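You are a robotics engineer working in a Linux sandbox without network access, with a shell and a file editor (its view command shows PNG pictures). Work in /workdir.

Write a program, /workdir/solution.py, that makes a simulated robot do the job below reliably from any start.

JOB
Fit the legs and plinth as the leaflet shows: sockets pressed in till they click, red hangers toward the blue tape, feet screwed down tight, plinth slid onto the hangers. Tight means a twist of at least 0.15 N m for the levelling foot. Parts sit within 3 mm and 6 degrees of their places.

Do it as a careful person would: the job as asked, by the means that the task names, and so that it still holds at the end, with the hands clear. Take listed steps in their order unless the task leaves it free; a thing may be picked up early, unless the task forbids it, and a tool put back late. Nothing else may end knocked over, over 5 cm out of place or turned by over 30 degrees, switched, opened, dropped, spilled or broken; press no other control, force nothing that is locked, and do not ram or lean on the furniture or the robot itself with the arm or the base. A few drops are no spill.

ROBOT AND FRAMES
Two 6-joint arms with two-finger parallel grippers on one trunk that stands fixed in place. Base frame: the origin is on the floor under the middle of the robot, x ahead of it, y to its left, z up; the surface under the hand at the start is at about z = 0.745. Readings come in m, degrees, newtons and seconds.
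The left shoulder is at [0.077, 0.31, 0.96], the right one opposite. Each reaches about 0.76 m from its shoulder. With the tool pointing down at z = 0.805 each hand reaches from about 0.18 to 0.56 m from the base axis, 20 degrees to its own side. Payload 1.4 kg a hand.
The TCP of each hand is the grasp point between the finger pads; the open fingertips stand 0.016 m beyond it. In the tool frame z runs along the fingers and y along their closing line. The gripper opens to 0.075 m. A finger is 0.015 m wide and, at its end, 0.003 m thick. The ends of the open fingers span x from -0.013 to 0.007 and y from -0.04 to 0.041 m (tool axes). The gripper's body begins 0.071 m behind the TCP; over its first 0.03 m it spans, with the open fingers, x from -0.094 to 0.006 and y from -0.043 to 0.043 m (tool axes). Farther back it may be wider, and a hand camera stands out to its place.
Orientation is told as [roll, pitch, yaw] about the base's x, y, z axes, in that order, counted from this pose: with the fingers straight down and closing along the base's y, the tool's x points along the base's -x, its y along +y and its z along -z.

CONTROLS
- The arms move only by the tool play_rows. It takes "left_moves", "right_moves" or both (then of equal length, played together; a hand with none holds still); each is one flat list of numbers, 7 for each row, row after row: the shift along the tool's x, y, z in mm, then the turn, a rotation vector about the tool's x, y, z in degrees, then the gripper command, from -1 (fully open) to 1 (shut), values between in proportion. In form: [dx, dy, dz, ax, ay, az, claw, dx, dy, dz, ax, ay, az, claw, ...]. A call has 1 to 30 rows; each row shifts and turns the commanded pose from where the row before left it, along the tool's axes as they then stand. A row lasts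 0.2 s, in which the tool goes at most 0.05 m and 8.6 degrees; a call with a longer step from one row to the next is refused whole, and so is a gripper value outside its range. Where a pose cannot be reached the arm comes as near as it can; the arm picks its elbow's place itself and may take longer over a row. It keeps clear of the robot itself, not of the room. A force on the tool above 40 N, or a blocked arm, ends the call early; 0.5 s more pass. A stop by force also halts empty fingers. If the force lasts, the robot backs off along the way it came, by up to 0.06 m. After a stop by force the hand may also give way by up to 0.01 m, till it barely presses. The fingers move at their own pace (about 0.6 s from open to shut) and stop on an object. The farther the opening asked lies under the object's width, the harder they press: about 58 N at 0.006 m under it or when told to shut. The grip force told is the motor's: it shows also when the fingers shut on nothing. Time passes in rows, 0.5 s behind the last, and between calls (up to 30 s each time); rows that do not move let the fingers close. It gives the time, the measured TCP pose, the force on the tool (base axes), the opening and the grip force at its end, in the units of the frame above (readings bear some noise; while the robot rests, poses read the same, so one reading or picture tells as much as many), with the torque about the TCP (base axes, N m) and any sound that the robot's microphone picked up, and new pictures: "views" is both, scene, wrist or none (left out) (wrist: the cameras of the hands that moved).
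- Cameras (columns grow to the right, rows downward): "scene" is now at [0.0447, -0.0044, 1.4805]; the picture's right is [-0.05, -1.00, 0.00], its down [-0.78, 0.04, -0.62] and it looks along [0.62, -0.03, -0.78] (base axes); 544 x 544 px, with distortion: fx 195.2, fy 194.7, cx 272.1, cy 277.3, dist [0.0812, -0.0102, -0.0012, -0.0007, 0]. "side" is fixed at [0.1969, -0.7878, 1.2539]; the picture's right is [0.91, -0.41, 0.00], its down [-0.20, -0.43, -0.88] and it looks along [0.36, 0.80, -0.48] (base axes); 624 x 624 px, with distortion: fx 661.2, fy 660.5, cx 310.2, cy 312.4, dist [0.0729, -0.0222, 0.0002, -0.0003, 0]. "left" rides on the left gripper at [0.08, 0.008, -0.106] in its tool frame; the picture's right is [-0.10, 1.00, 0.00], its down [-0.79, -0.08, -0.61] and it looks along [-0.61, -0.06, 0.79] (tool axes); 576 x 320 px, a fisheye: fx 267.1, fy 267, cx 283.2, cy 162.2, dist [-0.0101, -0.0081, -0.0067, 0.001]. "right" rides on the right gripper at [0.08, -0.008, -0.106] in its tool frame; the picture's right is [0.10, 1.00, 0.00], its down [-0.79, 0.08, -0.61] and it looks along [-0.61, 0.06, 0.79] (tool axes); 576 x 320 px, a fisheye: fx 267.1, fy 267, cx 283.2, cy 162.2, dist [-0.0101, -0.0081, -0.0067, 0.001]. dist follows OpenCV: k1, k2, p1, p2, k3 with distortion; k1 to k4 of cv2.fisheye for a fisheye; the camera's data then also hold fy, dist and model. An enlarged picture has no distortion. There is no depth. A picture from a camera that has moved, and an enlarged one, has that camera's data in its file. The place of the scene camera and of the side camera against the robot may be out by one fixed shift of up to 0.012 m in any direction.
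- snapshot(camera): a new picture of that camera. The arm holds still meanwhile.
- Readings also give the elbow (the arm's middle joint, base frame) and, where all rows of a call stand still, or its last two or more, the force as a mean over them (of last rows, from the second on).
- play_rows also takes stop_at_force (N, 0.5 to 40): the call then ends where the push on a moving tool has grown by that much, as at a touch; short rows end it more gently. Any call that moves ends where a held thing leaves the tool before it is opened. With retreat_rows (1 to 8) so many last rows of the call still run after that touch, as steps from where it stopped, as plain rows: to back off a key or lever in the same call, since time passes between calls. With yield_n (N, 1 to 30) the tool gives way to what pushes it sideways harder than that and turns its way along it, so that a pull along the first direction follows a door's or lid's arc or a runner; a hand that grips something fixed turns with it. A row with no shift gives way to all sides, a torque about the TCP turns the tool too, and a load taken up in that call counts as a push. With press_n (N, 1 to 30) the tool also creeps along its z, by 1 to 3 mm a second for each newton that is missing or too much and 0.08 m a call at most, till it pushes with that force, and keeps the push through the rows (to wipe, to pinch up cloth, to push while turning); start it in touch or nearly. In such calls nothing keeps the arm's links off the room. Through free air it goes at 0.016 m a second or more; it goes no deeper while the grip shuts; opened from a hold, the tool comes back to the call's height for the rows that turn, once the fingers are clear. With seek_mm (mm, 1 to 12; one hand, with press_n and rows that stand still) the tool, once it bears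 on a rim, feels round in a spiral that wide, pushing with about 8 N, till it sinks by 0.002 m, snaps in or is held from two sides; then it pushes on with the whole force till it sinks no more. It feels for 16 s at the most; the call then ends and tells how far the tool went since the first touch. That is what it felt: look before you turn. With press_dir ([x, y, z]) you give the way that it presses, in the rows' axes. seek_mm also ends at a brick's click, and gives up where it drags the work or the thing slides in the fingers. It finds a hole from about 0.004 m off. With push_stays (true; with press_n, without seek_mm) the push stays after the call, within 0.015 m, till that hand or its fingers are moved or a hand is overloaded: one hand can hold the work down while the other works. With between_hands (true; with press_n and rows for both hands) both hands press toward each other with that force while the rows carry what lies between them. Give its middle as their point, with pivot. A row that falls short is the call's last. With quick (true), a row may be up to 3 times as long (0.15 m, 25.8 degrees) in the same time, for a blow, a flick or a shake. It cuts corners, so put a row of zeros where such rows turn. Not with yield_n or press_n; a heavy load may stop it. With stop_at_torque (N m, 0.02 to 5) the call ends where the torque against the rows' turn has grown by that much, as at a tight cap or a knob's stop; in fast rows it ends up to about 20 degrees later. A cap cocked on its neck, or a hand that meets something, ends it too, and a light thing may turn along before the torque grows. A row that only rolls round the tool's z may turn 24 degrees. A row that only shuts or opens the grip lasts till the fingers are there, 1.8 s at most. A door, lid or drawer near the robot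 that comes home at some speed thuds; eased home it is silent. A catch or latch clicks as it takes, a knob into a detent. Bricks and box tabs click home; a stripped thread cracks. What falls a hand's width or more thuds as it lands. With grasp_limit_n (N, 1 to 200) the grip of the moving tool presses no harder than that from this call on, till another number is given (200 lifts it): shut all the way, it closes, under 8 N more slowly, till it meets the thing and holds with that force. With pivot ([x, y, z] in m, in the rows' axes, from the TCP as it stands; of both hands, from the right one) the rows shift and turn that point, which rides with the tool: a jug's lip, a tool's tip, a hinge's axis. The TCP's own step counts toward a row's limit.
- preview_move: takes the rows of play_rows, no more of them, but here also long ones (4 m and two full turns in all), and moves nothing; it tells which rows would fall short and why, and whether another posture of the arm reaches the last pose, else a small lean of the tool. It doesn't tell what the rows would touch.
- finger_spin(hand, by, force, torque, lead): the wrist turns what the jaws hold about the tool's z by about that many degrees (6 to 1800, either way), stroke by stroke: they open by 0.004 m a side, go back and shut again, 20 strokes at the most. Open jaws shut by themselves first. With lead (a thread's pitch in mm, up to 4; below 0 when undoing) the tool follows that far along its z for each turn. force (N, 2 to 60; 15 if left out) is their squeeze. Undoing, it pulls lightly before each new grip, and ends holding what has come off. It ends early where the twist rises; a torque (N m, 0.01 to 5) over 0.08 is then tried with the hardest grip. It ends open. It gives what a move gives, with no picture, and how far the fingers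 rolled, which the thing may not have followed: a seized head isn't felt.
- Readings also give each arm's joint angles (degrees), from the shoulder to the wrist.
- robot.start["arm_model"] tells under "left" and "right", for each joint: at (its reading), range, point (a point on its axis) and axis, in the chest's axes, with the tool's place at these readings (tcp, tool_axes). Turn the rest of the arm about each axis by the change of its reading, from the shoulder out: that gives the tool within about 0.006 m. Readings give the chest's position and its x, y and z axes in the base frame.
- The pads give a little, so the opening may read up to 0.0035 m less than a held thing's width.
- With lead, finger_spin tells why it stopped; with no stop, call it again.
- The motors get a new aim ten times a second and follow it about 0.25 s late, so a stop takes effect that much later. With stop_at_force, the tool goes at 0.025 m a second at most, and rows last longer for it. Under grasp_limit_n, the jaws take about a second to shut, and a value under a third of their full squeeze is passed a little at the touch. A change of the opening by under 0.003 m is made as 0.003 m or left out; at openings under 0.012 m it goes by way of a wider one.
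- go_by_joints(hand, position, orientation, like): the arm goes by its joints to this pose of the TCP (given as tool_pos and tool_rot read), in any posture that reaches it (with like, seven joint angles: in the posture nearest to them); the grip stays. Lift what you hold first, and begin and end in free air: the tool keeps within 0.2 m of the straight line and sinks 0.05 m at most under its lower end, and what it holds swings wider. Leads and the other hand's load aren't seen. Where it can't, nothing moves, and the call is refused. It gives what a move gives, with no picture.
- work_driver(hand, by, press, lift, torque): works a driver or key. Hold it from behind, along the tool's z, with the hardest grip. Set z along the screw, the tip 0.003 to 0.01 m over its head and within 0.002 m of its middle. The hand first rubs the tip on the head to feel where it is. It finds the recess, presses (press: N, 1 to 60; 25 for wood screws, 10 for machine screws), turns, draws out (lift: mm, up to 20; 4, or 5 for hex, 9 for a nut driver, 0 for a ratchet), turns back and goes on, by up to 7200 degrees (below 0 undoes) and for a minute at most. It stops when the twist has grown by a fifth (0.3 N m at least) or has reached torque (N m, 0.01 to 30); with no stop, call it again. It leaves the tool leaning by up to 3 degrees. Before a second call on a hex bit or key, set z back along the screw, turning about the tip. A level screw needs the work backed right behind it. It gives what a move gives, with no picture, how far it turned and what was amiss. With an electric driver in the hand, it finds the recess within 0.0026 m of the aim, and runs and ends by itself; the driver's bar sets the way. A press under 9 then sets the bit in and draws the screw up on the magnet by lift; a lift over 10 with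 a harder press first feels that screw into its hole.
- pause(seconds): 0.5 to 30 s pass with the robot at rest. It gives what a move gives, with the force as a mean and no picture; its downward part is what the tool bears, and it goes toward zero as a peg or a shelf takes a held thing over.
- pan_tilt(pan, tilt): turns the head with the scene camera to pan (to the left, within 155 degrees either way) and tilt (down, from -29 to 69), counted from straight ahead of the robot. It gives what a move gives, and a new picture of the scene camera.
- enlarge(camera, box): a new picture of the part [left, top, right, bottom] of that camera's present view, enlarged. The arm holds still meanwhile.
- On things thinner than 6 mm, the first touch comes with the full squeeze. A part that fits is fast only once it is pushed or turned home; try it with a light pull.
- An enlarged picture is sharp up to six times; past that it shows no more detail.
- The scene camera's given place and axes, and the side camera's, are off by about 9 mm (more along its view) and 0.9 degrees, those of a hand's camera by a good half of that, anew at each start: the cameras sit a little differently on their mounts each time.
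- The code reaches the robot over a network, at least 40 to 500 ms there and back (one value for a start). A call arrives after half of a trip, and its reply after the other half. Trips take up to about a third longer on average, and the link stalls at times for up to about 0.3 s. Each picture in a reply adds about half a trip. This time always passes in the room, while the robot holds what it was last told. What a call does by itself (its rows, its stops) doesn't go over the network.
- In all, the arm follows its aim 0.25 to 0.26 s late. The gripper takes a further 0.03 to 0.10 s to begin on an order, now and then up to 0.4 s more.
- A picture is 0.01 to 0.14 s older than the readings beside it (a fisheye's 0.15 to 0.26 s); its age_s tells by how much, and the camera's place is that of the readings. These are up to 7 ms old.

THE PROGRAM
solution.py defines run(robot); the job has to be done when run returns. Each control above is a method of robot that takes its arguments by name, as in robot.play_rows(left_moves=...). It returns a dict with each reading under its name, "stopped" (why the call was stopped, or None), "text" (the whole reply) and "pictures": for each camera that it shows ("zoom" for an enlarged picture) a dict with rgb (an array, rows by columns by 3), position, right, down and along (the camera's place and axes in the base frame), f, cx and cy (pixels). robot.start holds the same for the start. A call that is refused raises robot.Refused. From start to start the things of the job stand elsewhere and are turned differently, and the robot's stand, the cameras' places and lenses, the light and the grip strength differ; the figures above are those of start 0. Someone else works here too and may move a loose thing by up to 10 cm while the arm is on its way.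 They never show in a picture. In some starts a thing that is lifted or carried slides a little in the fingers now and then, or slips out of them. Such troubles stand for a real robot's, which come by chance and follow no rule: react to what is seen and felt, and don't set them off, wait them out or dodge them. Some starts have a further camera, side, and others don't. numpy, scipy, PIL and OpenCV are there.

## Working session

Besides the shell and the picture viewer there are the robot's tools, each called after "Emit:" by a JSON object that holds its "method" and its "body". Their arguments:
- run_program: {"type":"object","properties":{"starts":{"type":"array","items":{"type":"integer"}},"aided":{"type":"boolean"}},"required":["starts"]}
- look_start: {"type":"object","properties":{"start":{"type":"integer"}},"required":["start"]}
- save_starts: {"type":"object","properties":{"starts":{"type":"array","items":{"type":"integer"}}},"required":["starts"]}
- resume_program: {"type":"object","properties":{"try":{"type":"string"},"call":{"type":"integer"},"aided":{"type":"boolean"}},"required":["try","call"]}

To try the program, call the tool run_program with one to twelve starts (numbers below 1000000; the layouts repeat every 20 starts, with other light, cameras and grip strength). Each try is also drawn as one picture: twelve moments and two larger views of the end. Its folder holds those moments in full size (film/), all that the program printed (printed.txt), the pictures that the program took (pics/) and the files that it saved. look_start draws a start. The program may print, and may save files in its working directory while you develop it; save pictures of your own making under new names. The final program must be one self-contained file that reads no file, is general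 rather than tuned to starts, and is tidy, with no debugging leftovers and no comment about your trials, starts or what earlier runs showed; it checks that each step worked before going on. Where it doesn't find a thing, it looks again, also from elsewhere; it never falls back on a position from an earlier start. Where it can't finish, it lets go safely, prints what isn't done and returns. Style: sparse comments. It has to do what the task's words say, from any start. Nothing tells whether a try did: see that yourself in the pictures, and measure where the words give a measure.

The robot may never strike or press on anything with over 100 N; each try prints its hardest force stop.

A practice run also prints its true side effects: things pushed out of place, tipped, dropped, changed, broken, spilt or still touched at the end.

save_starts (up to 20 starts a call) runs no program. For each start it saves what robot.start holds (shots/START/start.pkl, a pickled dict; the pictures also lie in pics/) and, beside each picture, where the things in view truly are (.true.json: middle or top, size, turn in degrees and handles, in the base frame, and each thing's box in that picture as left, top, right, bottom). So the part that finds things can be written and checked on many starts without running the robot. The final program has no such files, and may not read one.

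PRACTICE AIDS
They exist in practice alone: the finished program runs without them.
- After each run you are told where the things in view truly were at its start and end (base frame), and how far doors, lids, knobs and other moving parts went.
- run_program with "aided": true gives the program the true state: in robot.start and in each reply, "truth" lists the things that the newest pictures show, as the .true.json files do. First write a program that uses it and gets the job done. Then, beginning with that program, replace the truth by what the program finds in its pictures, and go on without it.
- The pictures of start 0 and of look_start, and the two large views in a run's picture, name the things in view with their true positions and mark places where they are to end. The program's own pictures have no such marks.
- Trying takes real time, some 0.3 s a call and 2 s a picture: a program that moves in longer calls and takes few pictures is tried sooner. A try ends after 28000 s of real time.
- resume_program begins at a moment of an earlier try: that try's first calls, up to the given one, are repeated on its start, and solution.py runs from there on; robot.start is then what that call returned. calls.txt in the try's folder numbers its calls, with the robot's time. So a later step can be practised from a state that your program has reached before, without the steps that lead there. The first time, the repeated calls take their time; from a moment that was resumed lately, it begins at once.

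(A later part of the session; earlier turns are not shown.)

```bash
cd /workdir; cat src/g_plan.py
```

```text
# ---------------------------------------------------------------- choosing grips and ways

PAD = shift(1.5 * MM, 0, 10 * MM)
PLAY = 13 * MM
# Where the pads meet each part (mm), the yaw of their closing line, the width there (mm) and a cost.
CONTACTS = {
    SOCKET: [((0, 0, 13.5), 0, 34.5, 0), ((0, 0, 2), 0, 50, 8)],
    POST: [((0, 0, 48), 0, 26, 0), ((0, 0, 64), 0, 26, 1), ((0, 0, 32), 0, 26, 1), ((0, 0, 15), 0, 26, 2)],
    HANGER: [((0, 0, 12), 90, 34.9, 0), ((0, 0, 12), -90, 34.9, 0), ((0, 7.7, 12), 0, 50.2, 2), ((0, 7.7, 12), 180, 50.2, 2)],
    FOOT: [((0, 0, 22), 0, 42.4, 0)],
    PLINTH: [((x, 8, 72), yaw, 16, abs(x) / 25) for x in (0, 25, -25, 50, -50) for yaw in (0, 180)],
}
# How high over its seat each part first touches.
TOUCH = {SOCKET: 10 * MM, POST: 21.9 * MM, HANGER: 56.1 * MM, FOOT: 14 * MM, PLINTH: 19.5 * MM}
MARGINS = {TRAY: 0, BOARD: 0, LEAFLET: 8 * MM}
MAT = (0.016, 0.0)
REGRIP = 7.0


class Bulk:
    """Things as boxes, to tell how much room they leave."""

    def __init__(self, things, margin=None):
        self.boxes = []
        for thing in things:
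            grow = MARGINS.get(thing.kind, 1.5 * MM if thing.place else 3 * MM) if margin is None else margin
            for centre, half, radius in thing.kind.boxes:
                T = thing.T @ pose(None, centre)
                self.boxes.append((T, half, radius, grow, np.abs(T[:3, :3]) @ (half + [radius, radius, 0]) + grow))

    def gap(self, P, radii=0.0, reach=10 * MM, over=None):
        """The least gap, up to `reach`, that each set of balls leaves. With `over`, all lower than that is left out."""
        flat, radii = P.reshape(-1, 3), np.broadcast_to(radii, P.shape[:-1]).ravel()
        gaps = np.full(len(flat), float(reach)) if over is not None else np.minimum(flat[:, 2] - TABLE_Z - radii, reach)
        for T, half, radius, grow, extent in self.boxes:
            if over is not None and T[2, 3] + extent[2] < over:
                continue
            near = np.nonzero(np.abs(flat[:, 1] - T[1, 3]) < extent[1] + reach + radii)[0]
            near = near[(np.abs(flat[near] - T[:3, 3]) < extent + reach + radii[near, None]).all(1)]
            x, y, z = (np.abs((flat[near] - T[:3, 3]) @ T[:3, :3]) - half).T
            side = np.hypot(np.maximum(x, 0), np.maximum(y, 0)) + np.minimum(np.maximum(x, y), 0) - radius
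            apart = np.hypot(np.maximum(side, 0), np.maximum(z, 0)) + np.minimum(np.maximum(side, z), 0)
            gaps[near] = np.minimum(gaps[near], apart - grow - radii[near])
        return gaps.reshape(P.shape[:-1]).min(-1)

    def room(self, tools, balls, reach=10 * MM):
        """The gap that the hand leaves at each tool pose."""
        tools = np.asarray(tools)
        return self.gap(balls[..., :3] @ np.swapaxes(tools[..., :3, :3], -1, -2) + tools[..., None, :3, 3], balls[..., 3], reach)


def freedom(arm, tools, rise=0.0):
    """Roughly the degrees that the arm has left to its nearest limit."""
    tools = np.array(tools)
    tools[..., :3, 3] += UP * rise - arm.errors[12:15] * MM
    q = joints(arm.hand, tools) - arm.errors[:6]
    return np.minimum(slack(q), (q[..., 2] - 28) / 1.6)


def strain(arm, tools, rise=0.0):
    """The cost of the arm's posture at each tool pose, and a little above it."""
    free = np.minimum(freedom(arm, tools), freedom(arm, tools, rise))
    lean = np.degrees(np.arccos(np.clip(-np.asarray(tools)[..., 2, 2], -1, 1)))
    return np.where((free > 3) & (lean < 72), (lean / 22)**2 + (np.maximum(0, 20 - free) / 7)**2, np.inf)


def crowding(gap):
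    return np.where(gap > 0.8 * MM, (np.maximum(0, 8 * MM - gap) / (4 * MM))**2, np.inf)


def lifted(arm, T, z=None):
    """T at the height z, drawn in and leaned as far as the elbow and the wrist demand."""
    T = T if z is None else raised(T, z - T[2, 3])
    for _ in range(15):
        q = joints(arm.hand, T) - arm.errors[:6]
        inward = unit([0.06 - T[0, 3], 0.3 * SIDE[arm.hand] - T[1, 3], 0])
        T = nudged(T, np.r_[inward * 6 * MM * (q[2] < 36), np.cross(UP, inward) * 0.03 * (q[3] > 84)])
    return T


class Grips:
    """Tool poses in a part's axes, each with the turns that make no difference to the part."""

    def __init__(self, kind, arms, rows=None):
        if rows is None:
            own = Bulk([Thing(kind, shift(z=1))], 0)
            rows = [(shift(*np.array(point) * MM) @ rot("z", yaw) @ rot("y", tilt) @ DOWN @ inv(PAD), width * MM, cost)
                    for point, yaw, width, cost in CONTACTS[kind] for tilt in np.arange(-180, 180, 7.5)]
            rows = [r for r in rows if own.room(raised(r[0], 1), hand_balls("left", r[1], r[1] + PLAY)) > 1 * MM]
        self.kind, self.arms = kind, arms
        self.tools = kind.same @ np.array([r[0] for r in rows])[:, None]
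        self.widths, self.costs = np.array([r[1:] for r in rows]).T
        self.balls = {arm: np.array([hand_balls(arm.hand, w, w + PLAY) for w in self.widths]) for arm in arms}

    def strains(self, arm, T, fitting):
        tools = T @ self.tools
        cost = strain(arm, tools, TOUCH[self.kind] + 15 * MM if fitting else 30 * MM) + self.costs[:, None]
        if fitting:
            sight = np.degrees(np.arccos(np.clip(0.61 * tools[..., 2, 0] - 0.79 * tools[..., 2, 2], -1, 1)))
            cost = 2 * cost + (np.maximum(0, sight - 55) / 8)**2
        if fitting and self.kind is SOCKET:
            wrist = tools[..., :2, 3] + tools[..., :2, :3] @ [-0.044, 0, -0.22]
            cost += (np.linalg.norm(wrist - T[:2, 3], axis=-1) / 0.05)**2
        if fitting and self.kind is FOOT:
            cost += (8 / np.maximum(np.isfinite(cost).sum(1, keepdims=True), 0.5))**2
        return np.where(cost < 40, cost, np.inf)

    def rate(self, T, bulk, fitting=False):
        """The cost of holding the part at T, by arm, grip and turn."""
        costs = np.array([self.strains(arm, T, fitting) for arm in self.arms])
        for arm, cost in zip(self.arms, costs):
            grip, spin = np.nonzero(np.isfinite(cost))
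            if len(grip):
                cost[grip, spin] += crowding(bulk.room(T @ self.tools[grip, spin], self.balls[arm][grip]))
        return costs


class Move:
    """Take the thing, its pose being counted as `start`, with the tool at G in its axes, and bring it to `goal`."""

    def __init__(self, cost, arm=None, thing=None, start=None, G=None, width=None, goal=None, last=True):
        self.cost, self.arm, self.thing, self.start = cost, arm, thing, start
        self.G, self.width, self.goal, self.last = G, width, goal, last


def cheapest(moves):
    return min(moves, key=lambda m: m.cost, default=Move(np.inf))


class Planner:
    def __init__(self, scene, arms):
        self.scene, self.arms = scene, arms
        self.grips = {kind: Grips(kind, arms) for kind in PARTS}

    def bulk(self, *without):
        return Bulk([thing for thing in self.scene.things if thing not in without])

    def spots(self, kind, turns, bulk, keep_clear=None):
        """Level, roomy poses to put a part down at, with a cost. With keep_clear, away from the floor and from that."""
        scene, found = self.scene, []
        grid = [(x, y, 0) for x in np.arange(-0.125, 0.13, 0.03) for y in np.arange(-0.48, 0.481, 0.03)]
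        grid = apply(scene.tray.T, [p for p in grid if abs(p[0] - MAT[0]) > 0.15 or abs(p[1] - MAT[1]) > 0.165])
        if keep_clear is None:
            grid = np.r_[grid, apply(scene.board.T, [(x * MM, y * MM, 0) for x in (-20, 0, 20) for y in (-85, -50, -12, 30, 70)])]
        grid[:, 2] = scene.ground(grid)
        tall = bulk.gap(grid[:, None] + UP * 0.025, 0, 0.1, over=0.78)
        far = [np.hypot(grid[:, 0] - 0.06, grid[:, 1] - 0.3 * SIDE[arm.hand]) for arm in self.arms]
        left, right = (np.maximum(np.abs(d - 0.35) - 0.06, 0) / 0.04 for d in far)
        for R in turns:
            R = moved(R, -apply(R, kind.shape.middle))
            R = raised(R, -apply(R, kind.shape.corners)[:, 2].min())
            P = apply(R, kind.shape.points[::5])
            under = P[P[:, 2] < 6 * MM] * [1, 1, 0]
            rim = grid[:, None] + under + unit(under) * 10 * MM
            fine = np.ptp(scene.ground(rim.reshape(-1, 3)).reshape(len(grid), -1), axis=1) == 0
            for z in set(grid[fine, 2]):
                here = fine & (grid[:, 2] == z)
                fine[here] = bulk.gap(grid[here, None] + P, 0, 12 * MM, over=z + 3 * MM) > 9 * MM
            if keep_clear is not None and fine.any():
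                fine[fine] = keep_clear.gap(grid[fine, None] + P, 0, 0.04, over=0) > 0.035
            cost = np.where(fine, (0.1 - tall) / 0.025, np.inf)
            chosen = set()
            for ease in (left + right, 2 * left, 2 * right):
                first = np.argmin(cost + ease)
                chosen |= {first, np.argmin(cost + ease + 9 * (np.linalg.norm(grid - grid[first], axis=1) < 0.06))}
            found += [(moved(R, grid[i]), cost[i] / 2) for i in sorted(chosen) if fine[i]]
        return found

    def route(self, thing, goals, bulk, fitting, turns=()):
        """The first move of the cheapest way to one of the goals, perhaps by way of putting the thing down."""
        grips = self.grips[thing.kind]
        start = grips.rate(thing.T, bulk)
        if not goals or not np.isfinite(start).any():
            return Move(np.inf)
        stops = goals + self.spots(thing.kind, turns, bulk) if len(turns) else goals
        rates = [grips.rate(T, bulk, fitting and i < len(goals)) for i, (T, _) in enumerate(stops)]
        holding, extra = np.array([r.min(-1) for r in rates]), np.array([cost for _, cost in stops])
        ending = np.arange(len(stops)) < len(goals)
        onward = np.where(ending, extra, np.inf)
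        for _ in range(3):
            in_hand = (holding + onward[:, None, None]).min(0)
            onward = np.where(ending, extra, (holding + in_hand).min((1, 2)) + extra + REGRIP)
        total = start.min(-1) + holding + onward[:, None, None]
        stop, arm, grip = np.unravel_index(total.argmin(), total.shape)
        taken, put = start[arm, grip].argmin(), rates[stop][arm, grip].argmin()
        G = grips.tools[grip, put]
        return Move(total.min(), self.arms[arm], thing, thing.T @ grips.tools[grip, taken] @ inv(G), G, grips.widths[grip],
                    stops[stop][0], ending[stop])

    def intruders(self, kind, T, margin):
        """The loose things that lie where a thing of this kind is to be."""
        bulk = Bulk([Thing(kind, T)], margin)
        return [thing for thing in self.scene.loose if bulk.gap(apply(thing.T, thing.kind.shape.points), over=0) < 0]

    def out_of_the_way(self, thing, *boards):
        kind, bulk = thing.kind, self.bulk(thing)
        keep_clear = Bulk([Thing(BOARD, T) for T in (self.scene.board.T, *boards)] + [thing], 10 * MM)
        for rests in (kind.rests[:1], kind.rests):
            goals = self.spots(kind, [T for rest in rests for T in kind.lying(rest, 30)], bulk, keep_clear)
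            move = self.route(thing, goals, bulk, False)
            if move.cost < np.inf:
                break
        move.last = False
        return move

    def towards(self, place, begun=None):
        """The next move that brings a part to the place, or clears the way for one."""
        kind, seat = place.kind, self.scene.board.T @ place.T
        things = [thing for thing in self.scene.loose if thing.kind is kind]
        for thing in self.intruders(kind, seat, 6 * MM):
            if thing.kind is not kind or len(things) > 1:
                return self.out_of_the_way(thing)
        best = cheapest(self.route(thing, [(seat, 0)], self.bulk(thing), True) for thing in things)
        things.sort(key=lambda t: self.grips[kind].rate(t.T, self.bulk(t)).min() + 3 * (t.T[2, 2] < 0.9) - 9 * (t is begun))
        for rests, enough in ((kind.rests[:1], REGRIP + 5), (kind.rests, np.inf)):
            turns = [T for rest in rests for T in kind.lying(rest, 15 if len(kind.same) > 2 and len(rests) == 1 else 30)]
            for thing in things:
                if best.cost < enough:
                    return best
                move = self.route(thing, [(seat, 0)], self.bulk(thing), True, turns)
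                best = cheapest([best, move])
                if move.cost < np.inf:
                    return best
        return best if best.cost < np.inf else self.make_room(things, seat)

    def make_room(self, things, seat):
        """Moves a neighbour that keeps the hand from the parts or from their place."""
        wanted = []
        for T, thing in [(seat, None)] + [(thing.T, thing) for thing in things]:
            def rate(*without):
                return self.grips[things[0].kind].rate(T, self.bulk(thing, *without), thing is None).min()

            now, alone = min(rate(), 50), rate(*self.scene.loose)
            for other in self.scene.loose:
                apart = size(other.middle - T[:3, 3])
                if other is not thing and apart < 0.22 and alone < now - 3:
                    wanted.append((min(rate(other), 50) - now + 10 * apart, other))
        for _, other in sorted(wanted, key=lambda w: w[0]):
            move = self.out_of_the_way(other)
            if move.cost < np.inf:
                return move
        return Move(np.inf)

    def hold_for(self, thing, *poses, fitting=False):
        """The best grip on a fitted thing, good also with the floor at each of the given poses."""
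        grips = self.grips[thing.kind]
        cost = grips.rate(thing.T, self.bulk(thing), fitting)
        for T in poses:
            cost += [grips.strains(arm, T @ thing.place.at, False) for arm in self.arms]
        arm, grip, spin = np.unravel_index(cost.argmin(), cost.shape)
        return Move(cost.min(), self.arms[arm], thing, thing.T, grips.tools[grip, spin], grips.widths[grip])

    def better_board(self):
        """Poses of the floor at which the rest of the work is much easier than now, the best first."""
        scene, now = self.scene, self.scene.board.T
        todo = [p for p in scene.places if not p.done and p.kind in (SOCKET, FOOT, PLINTH)]

        def effort(B):
            return sum(min(60, *(self.grips[p.kind].strains(arm, B @ p.T, True).min() for arm in self.arms)) for p in todo)

        present, found = effort(now), []
        fixed, rim = Bulk([scene.tray, scene.leaflet]), BOARD.shape.points[:170] - UP * 0.012
        for dx, dy, yaw in itertools.product(np.arange(-0.1, 0.03, 0.02), np.arange(-0.04, 0.05, 0.02), range(-30, 31, 10)):
            B = moved(now, [dx, dy, 0]) @ rot("z", yaw)
            price = 8 + math.hypot(dx, dy) / 0.03 + abs(yaw) / 8
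            on_mat = np.abs(apply(inv(scene.tray.T), B[:3, 3])[:2] - MAT).max() < 0.085
            if on_mat and price + len(todo) < present and fixed.gap(apply(B, rim), over=TRAY_Z + 3 * MM) > 6 * MM:
                found.append((effort(B) + price, B))
        log("  board effort", present, min([cost for cost, _ in found], default=0))  #DBG
        return [B for cost, B in sorted(found, key=lambda f: f[0])[:12] if cost < present]

    def way(self, arm, start, goal, balls, bulk):
        """Two raised poses between which the arm can swing clear of everything."""
        best = None
        for z in np.arange(min(start[2, 3], goal[2, 3]), 1.06, 0.02):
            a, b = (lifted(arm, T, z) if z > T[2, 3] + 1e-6 else T for T in (start, goal))
            qa, qb = joints(arm.hand, a), joints(arm.hand, b)
            tools = [links(arm.hand, qa + (qb - qa) * t)[6] for t in np.linspace(0, 1, 3 + int(np.abs(qb - qa).max() / 4))]
            gaps = bulk.room(tools, balls, 20 * MM)
            wanted = np.minimum(18 * MM, 8 * MM + 0.3 * np.linalg.norm(np.array(tools)[:, :3, 3] - goal[:3, 3], axis=1))
            short = (wanted - gaps).max()
            if best is None or short < best[0] - 1 * MM:
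                best = short, a, b
            if short <= 0:
                break
        return best[1:]

    def stroke(self, foot):
        """The arm, the grip and the span of yaw (degrees) that turn a foot the farthest clockwise in one go."""
        grips, bulk, best = self.grips[FOOT], self.bulk(foot), (0, None, None, 0)
        T = pose(None, foot.T[:3, 3])
        for arm, costs in zip(self.arms, grips.rate(T, bulk)):
            for tools, cost in zip(grips.tools, costs):
                for first in np.nonzero(np.isfinite(cost))[0]:
                    run = cost[first - np.arange(11)]
                    worth = np.arange(11) / (4 + np.maximum.accumulate(run))
                    if worth.max() > best[0]:
                        best = worth.max(), arm, tools[first], 15 * worth.argmax()
        return best[1:]
```

```bash
cd /workdir; cat src/f_scene.py; cat sh.py build.sh
```

```text
# ---------------------------------------------------------------- what is where on the bench

BENCH = (0.14, 0.9, -0.68, 0.68)
LEANING = [rot("y", tilt) for tilt in (18, 36, 56, 74, 125, 150)]


def mosaic(plain, tiles):
    """The scene camera's enlarged pictures joined into one that looks straight down, 1 mm to a pixel."""
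    x0, x1, y0, y1 = BENCH
    eye = plain["position"]
    xs, ys = np.arange(x1, x0, -MM, dtype=np.float32), np.arange(y1, y0, -MM, dtype=np.float32)
    P = np.stack(np.broadcast_arrays(xs[:, None], ys, np.float32(TRAY_Z)), -1)
    total, weights = np.zeros(P.shape, np.float32), np.full(P.shape[:2] + (1,), 1e-6, np.float32)
    coarse = P[::12, ::12].reshape(-1, 3)
    tint = sample(np.float32(plain["rgb"]), pixels(plain, apply(inv(camera_pose(plain)), coarse))[None])[0]
    for tile in tiles:
        view = View(tile, camera_pose(tile))
        u = view.project(coarse)
        shared = view.inside(u)
        if shared.sum() < 10:
            continue
        gain = np.median((tint[shared] + 5) / (sample(cv2.blur(view.rgb, (5, 5)), u[shared][None])[0] + 5), axis=0)
        u = view.project(P)
        weight = np.clip(np.minimum(u, view.limit - u).min(-1, keepdims=True) / 30, 0, 1).astype(np.float32)**2
        total += sample(view.rgb, u) * gain * weight
        weights += weight
    pic = {"rgb": total / weights, "f": (eye[2] - TRAY_Z) / MM, "cx": (y1 - eye[1]) / MM, "cy": (x1 - eye[0]) / MM}
    return View(pic, pose(np.array([[0, -1, 0], [-1, 0, 0], [0, 0, -1]]), eye))


def colours(rgb):
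    """Masks of the colours that matter, with the floor and the leaflet taken as white."""
    rgb = cv2.GaussianBlur(rgb, (0, 0), 1.0)
    middle = rgb[::4, 300:-300:4].reshape(-1, 3)
    white = np.median(middle[middle[:, 2] >= np.percentile(middle[:, 2], 90)], axis=0)
    r, g, b = np.moveaxis(rgb / white + 0.04, 2, 0)
    most, least = np.maximum(np.maximum(r, g), b), np.minimum(np.minimum(r, g), b)
    wood = np.median((b / r)[(b < 0.8 * r) & (r > 0.3)])
    green, red = (g > 1.06 * r) & (g > 1.03 * b), (r > 1.4 * g) & (r - g > 3 * (g - b))
    grey = cv2.morphologyEx(np.uint8((b > (wood + 0.06) * r) & (b < 1.3 * r) & (most < 0.62) & ~green), cv2.MORPH_OPEN, np.ones((2, 2)))
    grey = (grey > 0) | (cv2.morphologyEx(grey, cv2.MORPH_CLOSE, np.ones((15, 15))) > 0) & (b < (wood - 0.05) * r) & ~red
    return {"white": (least > 0.86 * most) & (most > 0.6), "grey": grey, "red": red, "green": green, "blue": (b > 1.4 * r) & (b > 1.15 * g)}


def silhouette(shape, T, view):
    """The rows and columns of the pixels that a shape covers."""
    outlines = [np.round(view.project(apply(T, corners))).astype(np.int32) for corners in shape.boxes]
    low = np.min([o.min(0) for o in outlines], 0)
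    patch = np.zeros(np.max([o.max(0) for o in outlines], 0)[::-1] - low[::-1] + 1, np.uint8)
    for o in outlines:
        cv2.fillConvexPoly(patch, cv2.convexHull(o - low), 1)
    rows, columns = np.nonzero(patch)
    return np.clip(rows + low[1], 0, view.limit[1]), np.clip(columns + low[0], 0, view.limit[0])


def blobs(mask, least):
    """The pixels (column, row) of each connected patch, the largest first."""
    _, labels, stats, _ = cv2.connectedComponentsWithStats(mask.astype(np.uint8))
    order = [i for i in np.argsort(-stats[:, cv2.CC_STAT_AREA]) if i and stats[i, cv2.CC_STAT_AREA] >= least]
    return [np.argwhere(labels == i)[:, ::-1] for i in order[:6]]


def heading(P):
    x, y = np.linalg.svd(P[:, :2] - P[:, :2].mean(0), full_matrices=False)[2][0]
    return math.degrees(math.atan2(y, x))


def tilts(kind, T, degrees=14):
    c = apply(T, kind.shape.middle) / MM
    return [about(rot(axis, side * degrees), c) @ T for axis in "xy" for side in (1, -1)]


def deeper(guesses, view, step, steps=(0, -1, 1)):
    """Each guess also nearer to the camera and farther from it."""
    return [moved(T, unit(T[:3, 3] - view.T[:3, 3]) * step * i) for T in guesses for i in steps]


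def right_way_round(kind, T, view, blockers):
    """Tells a post's brass end from its plain one, and the plinth's clip side from its front, by colour."""
    def tint(F, points, way):
        P = apply(F, np.array(points) * MM)
        P = P[view.inside(view.project(P)) & ~covered(P, view, blockers)]
        if len(P) > 5 and unit(view.T[:3, 3] - P.mean(0)) @ F[:3, :3] @ way > 0.2:
            return sample(view.rgb, view.project(P)[None])[0].T + 8
        return None

    if kind not in (POST, PLINTH):
        return T
    other = T @ (about(rot("y", 180), (0, 0, 39)) if kind is POST else about(rot("z", 180), (0, 8, 0)))
    votes = 0
    for F, vote in ((T, 1), (other, -1)):
        if kind is POST:
            ring = tint(F, np.c_[circle(9.4, n=16), np.full(16, 78)], UP)
            if ring is not None:
                votes += vote if np.percentile(ring[0] / ring[2], 60) > 1.4 else -vote
        else:
            clips, face = (tint(F, list(itertools.product(xs, [y], range(27, 48, 4))), [0, -1, 0])
                           for xs, y in (((-99, -95, -75, -71, 71, 75, 95, 99), -8.3), ((-50, -40, 40, 50), 0)))
            if clips is not None and face is not None:
                votes += vote if np.percentile(clips[1] / clips[0], 40) < np.median(face[1] / face[0]) - 0.07 else -vote
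    return other if votes < 0 else T


class Scene:
    def __init__(self, robot):
        self.robot, self.fix, self.places = robot, np.eye(4), places()
        self.board = self.tray = self.leaflet = None
        self.loose = []

    @property
    def fitted(self):
        return [place.thing for place in self.places if place.thing]

    @property
    def things(self):
        return self.loose + self.fitted + [t for t in (self.board, self.tray, self.leaflet) if t]

    def move_board(self, T):
        self.board.T = moved(level(T), UP * (BOARD_Z - T[2, 3]))
        for thing in self.fitted:
            thing.T = self.board.T @ thing.place.at

    def assembly(self):
        """The floor with all that is fitted to it, as one shape."""
        whole = Shape(0)
        whole.add(BOARD.shape, np.eye(4))
        for thing in self.fitted:
            whole.add(thing.kind.shape, thing.place.at)
        return whole.done()

    def ground(self, P):
        z = np.full(len(P), TABLE_Z)
        for thing, half, top in ((self.tray, (0.151, 0.416), TRAY_Z), (self.board, (0.129, 0.115), BOARD_Z)):
            if thing:
                z[(np.abs(apply(inv(thing.T), P)[:, :2]) < half).all(1)] = top
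        return z

    def grounded(self, shape, T, way=-UP):
        """T moved along `way` till the shape touches what lies under it."""
        for _ in range(2):
            P = apply(T, shape.corners)
            T = moved(T, way * (P[:, 2] - self.ground(P)).min() / -way[2])
        return T

    def overview(self):
        plain = self.robot.snapshot(camera="scene")["pictures"]["scene"]
        area = BENCH if self.tray is None else (self.tray.T[0, 3] - 0.24, min(BENCH[1], self.tray.T[0, 3] + 0.33),
                                                self.tray.T[1, 3] - 0.6, self.tray.T[1, 3] + 0.6)
        u = pixels(plain, apply(inv(camera_pose(plain)), list(itertools.product(area[:2], area[2:], (TABLE_Z, 0.84)))))
        low, span, side = u.min(0), np.ptp(u, axis=0), 0.56 * plain["f"]
        counts = np.ceil(span / (0.92 * side)).astype(int)
        tiles = []
        for index in np.ndindex(*counts):
            middle = np.clip(low + span * (np.array(index) + 0.5) / counts, side / 2, np.array(plain["rgb"].shape[1::-1]) - side / 2)
            box = [int(b) for b in (*(middle - side / 2), *(middle + side / 2))]
            tiles.append(self.robot.enlarge(camera="scene", box=box)["pictures"]["zoom"])
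        return mosaic(plain, tiles)

    def survey(self):
        """Finds everything anew. The arms have to be out of the way."""
        self.view = view = self.overview()
        given, view.T = view.T, self.fix @ view.T
        masks = self.masks = colours(view.rgb)
        self.find_board(view, masks["blue"])
        if self.tray is None:
            self.find_tray(view)
            self.fix = view.T @ inv(given)
            self.find_board(view, masks["blue"])
            self.find_leaflet(view, masks["white"])
        self.check_fitted(view)
        self.find_parts(view)

    def find_board(self, view, blue):
        guesses = [self.board.T] if self.board else []
        for tape in blobs(blue, 700)[:2]:
            P = view.on_plane(tape, BOARD_Z)
            guesses += [pose(rot("z", heading(P) + back), P.mean(0)) @ shift(y=-0.1146) for back in (0, 180)]
        found = Fit(None)
        if guesses:
            found = search(self.assembly(), deeper(guesses, view, 12 * MM), [view], spread([20, 20, 8], [0.3, 0.3, 3]), (), 0.02, 6)
        if not found.good(0.55):
            raise Trouble("the floor is not to be seen")
        self.board = self.board or Thing(BOARD, found.T)
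        self.move_board(moved(found.T, (view.T[:3, 3] - found.T[:3, 3]) * (BOARD_Z - found.T[2, 3]) / (view.T[2, 3] - found.T[2, 3])))
        self.board_fit = found

    def find_tray(self, view):
        """The tray is large and level, so it also shows how the scene camera truly stands."""
        view.T = raised(view.T, BOARD_Z - self.board_fit.T[2, 3])
        guesses = [pose(rot("z", yaw), [*self.board.T[:2, 3], TRAY_Z]) for yaw in np.arange(-8, 8.1, 0.8)]
        blockers = [self.board.blocker(8 * MM)]
        found = search(TRAY.shape, guesses, [view], spread(20, 1.5), blockers, 0.13, 5)
        found = fit(TRAY.shape, found.T, [view], spread(20, 1.5), blockers)
        if not found.good(0.4):
            raise Trouble("the tray is not to be seen")
        self.tray = Thing(TRAY, pose(level(found.T), [*found.T[:2, 3], TRAY_Z]))
        view.T = self.tray.T @ inv(found.T) @ view.T
        self.tray_fit = found

    def find_leaflet(self, view, white):
        white[silhouette(BOARD.shape, self.board.T, view)] = False
        sheet = np.zeros(white.shape, np.uint8)
        for blob in blobs(cv2.morphologyEx(np.uint8(white), cv2.MORPH_OPEN, np.ones((4, 4))), 1500):
            x, y, _ = apply(inv(self.tray.T), view.on_plane(blob.mean(0), TRAY_Z))
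            if x > 0.16 and abs(y) < 0.32:
                sheet[blob[:, 1], blob[:, 0]] = 1
        cv2.fillConvexPoly(sheet, cv2.convexHull(np.argwhere(sheet)[:, ::-1].astype(np.int32).reshape(-1, 1, 2)), 1)
        pic = {"rgb": np.repeat(sheet[..., None] * 200, 3, 2), "f": view.f, "cx": view.centre[0], "cy": view.centre[1]}
        P = view.on_plane(np.argwhere(sheet)[::20, ::-1], TABLE_Z)
        low = P[P[:, 0] < P[:, 0].min() + 0.09]
        guesses = [pose(rot("z", yaw) @ rot("y", -60), [P[:, 0].min() + 0.01, (low[:, 1].min() + low[:, 1].max()) / 2, TABLE_Z])
                   for yaw in range(-12, 13)]
        outline, prior = [View(pic, view.T)], spread([20, 20, 0.5], [0.1, 0.3, 3])
        found = search(LEAFLET.shape, guesses, outline, prior, (), 0.04, 6)
        found = fit(LEAFLET.shape, found.T, outline, prior, reaches=(24, 16, 12, 8, 4, 3))
        self.leaflet = Thing(LEAFLET, found.T)
        self.leaflet_fit = found

    def check_fitted(self, view):
        """Gives up the places whose parts have gone from them."""
        for place in reversed(self.places):
            if place.thing and not any(other.thing and other.base is place for other in self.places):
                blockers = [thing.blocker() for thing in self.fitted if thing is not place.thing]
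                found = search(place.kind.shape, [place.thing.T], [view], spread(3, 2), blockers, 5 * MM)
                log("  still", place.kind.name, found.support, found.count)  #DBG
                if found.count > 40 and found.support < 0.45:
                    place.thing, place.at, place.done = None, place.T, False

    def agreement(self, kind, T, view, free):
        """How well a part at T covers its colour, and no more."""
        mask, patch = self.masks[kind.colour], silhouette(kind.shape, T, view)
        if not free[patch].any():
            return 0.0
        window = tuple(slice(max(0, i.min() - 6), i.max() + 7) for i in patch)
        inside = np.zeros(mask[window].shape, np.uint8)
        inside[patch[0] - window[0].start, patch[1] - window[1].start] = 1
        band = cv2.dilate(inside, np.ones((11, 11))) > cv2.dilate(inside, np.ones((3, 3)))
        return mask[patch][free[patch]].mean() * min(1, 2.5 * free[patch].mean()) * (1 - (mask & free)[window][band].mean())

    def examine(self, kind, T, view, free, blockers):
        """Fits a part near T that lies on the bench, perhaps tilted on an edge."""
        prior, best = spread([10, 10, 1], 6), Fit(T)
        for start in [T] + tilts(kind, T):
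            for reaches in ((6, 4, 3), (3, 2, 2)):
                start = self.grounded(kind.shape, start, unit(apply(start, kind.shape.middle) - view.T[:3, 3]))
                if reaches[0] > 3:
                    start = slide(kind.shape, start, view, blockers, 8)[1]
                found = fit(kind.shape, start, [view], prior, blockers, reaches=reaches)
                start = right_way_round(kind, found.T, view, blockers)
            found.merit = found.support * (found.count > 24) * self.agreement(kind, found.T, view, free)**0.5
            best = max(best, found, key=lambda f: f.merit)
            if not 0.4 < best.merit < 0.9:
                break
        return best

    def sightings(self, kind, view, free, rests, blockers):
        """Fits of a part, lying in one of the given ways, wherever its colour shows."""
        mask = cv2.morphologyEx(np.uint8(self.masks[kind.colour] & free), cv2.MORPH_OPEN, np.ones((3, 3) if kind is HANGER else (9, 9)))
        if kind is PLINTH:
            groups = [(blob.mean(0), [rot("z", heading(view.on_plane(blob, TRAY_Z)) + d) @ rest
                                      for d in np.arange(-12, 13, 1.5) for rest in rests]) for blob in blobs(mask, 1500)]
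        else:
            turns = [T for rest in rests for T in kind.lying(rest, 15)]
            dense = cv2.blur(np.float32(mask), (18, 18))[::20, ::20] > (0.25 if kind is HANGER else 0.45)
            groups = [(cell[::-1] * 20, turns) for cell in np.argwhere(dense)]
        slid = []
        for u, turns in groups[::-1][:150]:
            way, tries = unit(view.rays(u)), []
            for T in turns:
                T = self.grounded(kind.shape, moved(T, view.on_plane(u, 0.78) - apply(T, kind.shape.middle)), way)
                tries.append(slide(kind.shape, T, view, blockers[-1:], 30 if kind is PLINTH else 14))
            slid += [(score * self.agreement(kind, T, view, free), T) for score, T in sorted(tries, key=lambda s: -s[0])[:5]]
        chosen = []
        for _, T in sorted(slid, key=lambda s: -s[0]):
            gaps = [size(apply(T, kind.shape.middle) - apply(other, kind.shape.middle)) for other in chosen]
            if len(chosen) < 4 + 4 * self.missing(kind) and np.sum(np.less(gaps, 15 * MM)) < 3:
                chosen.append(T)
        return [self.examine(kind, T, view, free, blockers) for T in chosen]

    def find_parts(self, view):
        rows, columns = np.indices(view.rgb.shape[:2], np.float32)
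        x, y, _ = np.moveaxis(apply(inv(self.tray.T), view.on_plane(np.stack([columns, rows], -1), TRAY_Z)), 2, 0)
        free = (x > -0.2) & (x < 0.36) & (np.abs(y) < 0.58) & (cv2.erode(view.rgb.max(2), np.ones((9, 9))) > 0)
        free[silhouette(LEAFLET.shape, self.leaflet.T @ shift(x=0.1), view)] = False
        for thing in self.fitted:
            free[silhouette(thing.kind.shape, thing.T, view)] = False
        before, self.loose = self.loose, []
        for stage, least in (("as before", 0.76), ("as usual", 0.76), ("lying", 0.76), ("any way", 0.5)):
            late = stage in ("lying", "any way")
            blockers = [thing.blocker() for thing in (self.loose + self.fitted if late else []) + [self.leaflet]]
            found = []
            for kind in (k for k in PARTS if self.missing(k)):
                if stage == "as before":
                    fits = [self.examine(kind, thing.T, view, free, blockers) for thing in before if thing.kind is kind]
                else:
                    rests = {"as usual": kind.rests[:1], "lying": kind.rests, "any way": kind.rests + LEANING}[stage]
                    fits = self.sightings(kind, view, free, rests, blockers)
                found += [(kind, f) for f in fits]
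            for kind, f in sorted(found, key=lambda c: -c[1].merit * c[1].count**0.1):
                merit = f.support * self.agreement(kind, f.T, view, free)**0.5
                if self.missing(kind) and f.count > 24 and merit > least:
                    self.loose.append(Thing(kind, f.T))
                    self.loose[-1].info = (stage, f.support, merit)
                    free[silhouette(kind.shape, f.T, view)] = False
        self.free = free

    def missing(self, kind):
        return kind.number - sum(thing.kind is kind for thing in self.things)
import sys,glob,cv2,numpy as np
run=sys.argv[1];sel=sys.argv[2:]
fs=sorted(glob.glob(f'/workdir/runs/{run}/dbg_*.jpg'))
w=400;cols=4
if sel and sel[0].startswith('w'): w=int(sel[0][1:]);cols=1600//w;sel=sel[1:]
if sel:
    want=set()
    for s in sel:
        a=s.split('-');want|=set(range(int(a[0]),int(a[-1])+1))
    fs=[f for f in fs if int(f.split('dbg_')[1].split('_')[0]) in want]
ims=[cv2.imread(f) for f in fs];ims=[cv2.resize(i,(w,w),interpolation=cv2.INTER_AREA) for i in ims];cols=min(cols,len(ims))
while len(ims)%cols: ims.append(ims[0]*0)
cv2.imwrite('/tmp/a.png',np.vstack([np.hstack(ims[i:i+cols]) for i in range(0,len(ims),cols)]))
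#!/bin/sh
# ./build.sh [extra files] : src/*.py (+ dev extras) -> solution.py
cat src/*.py "$@" > solution.py
python3 -m py_compile solution.py
```

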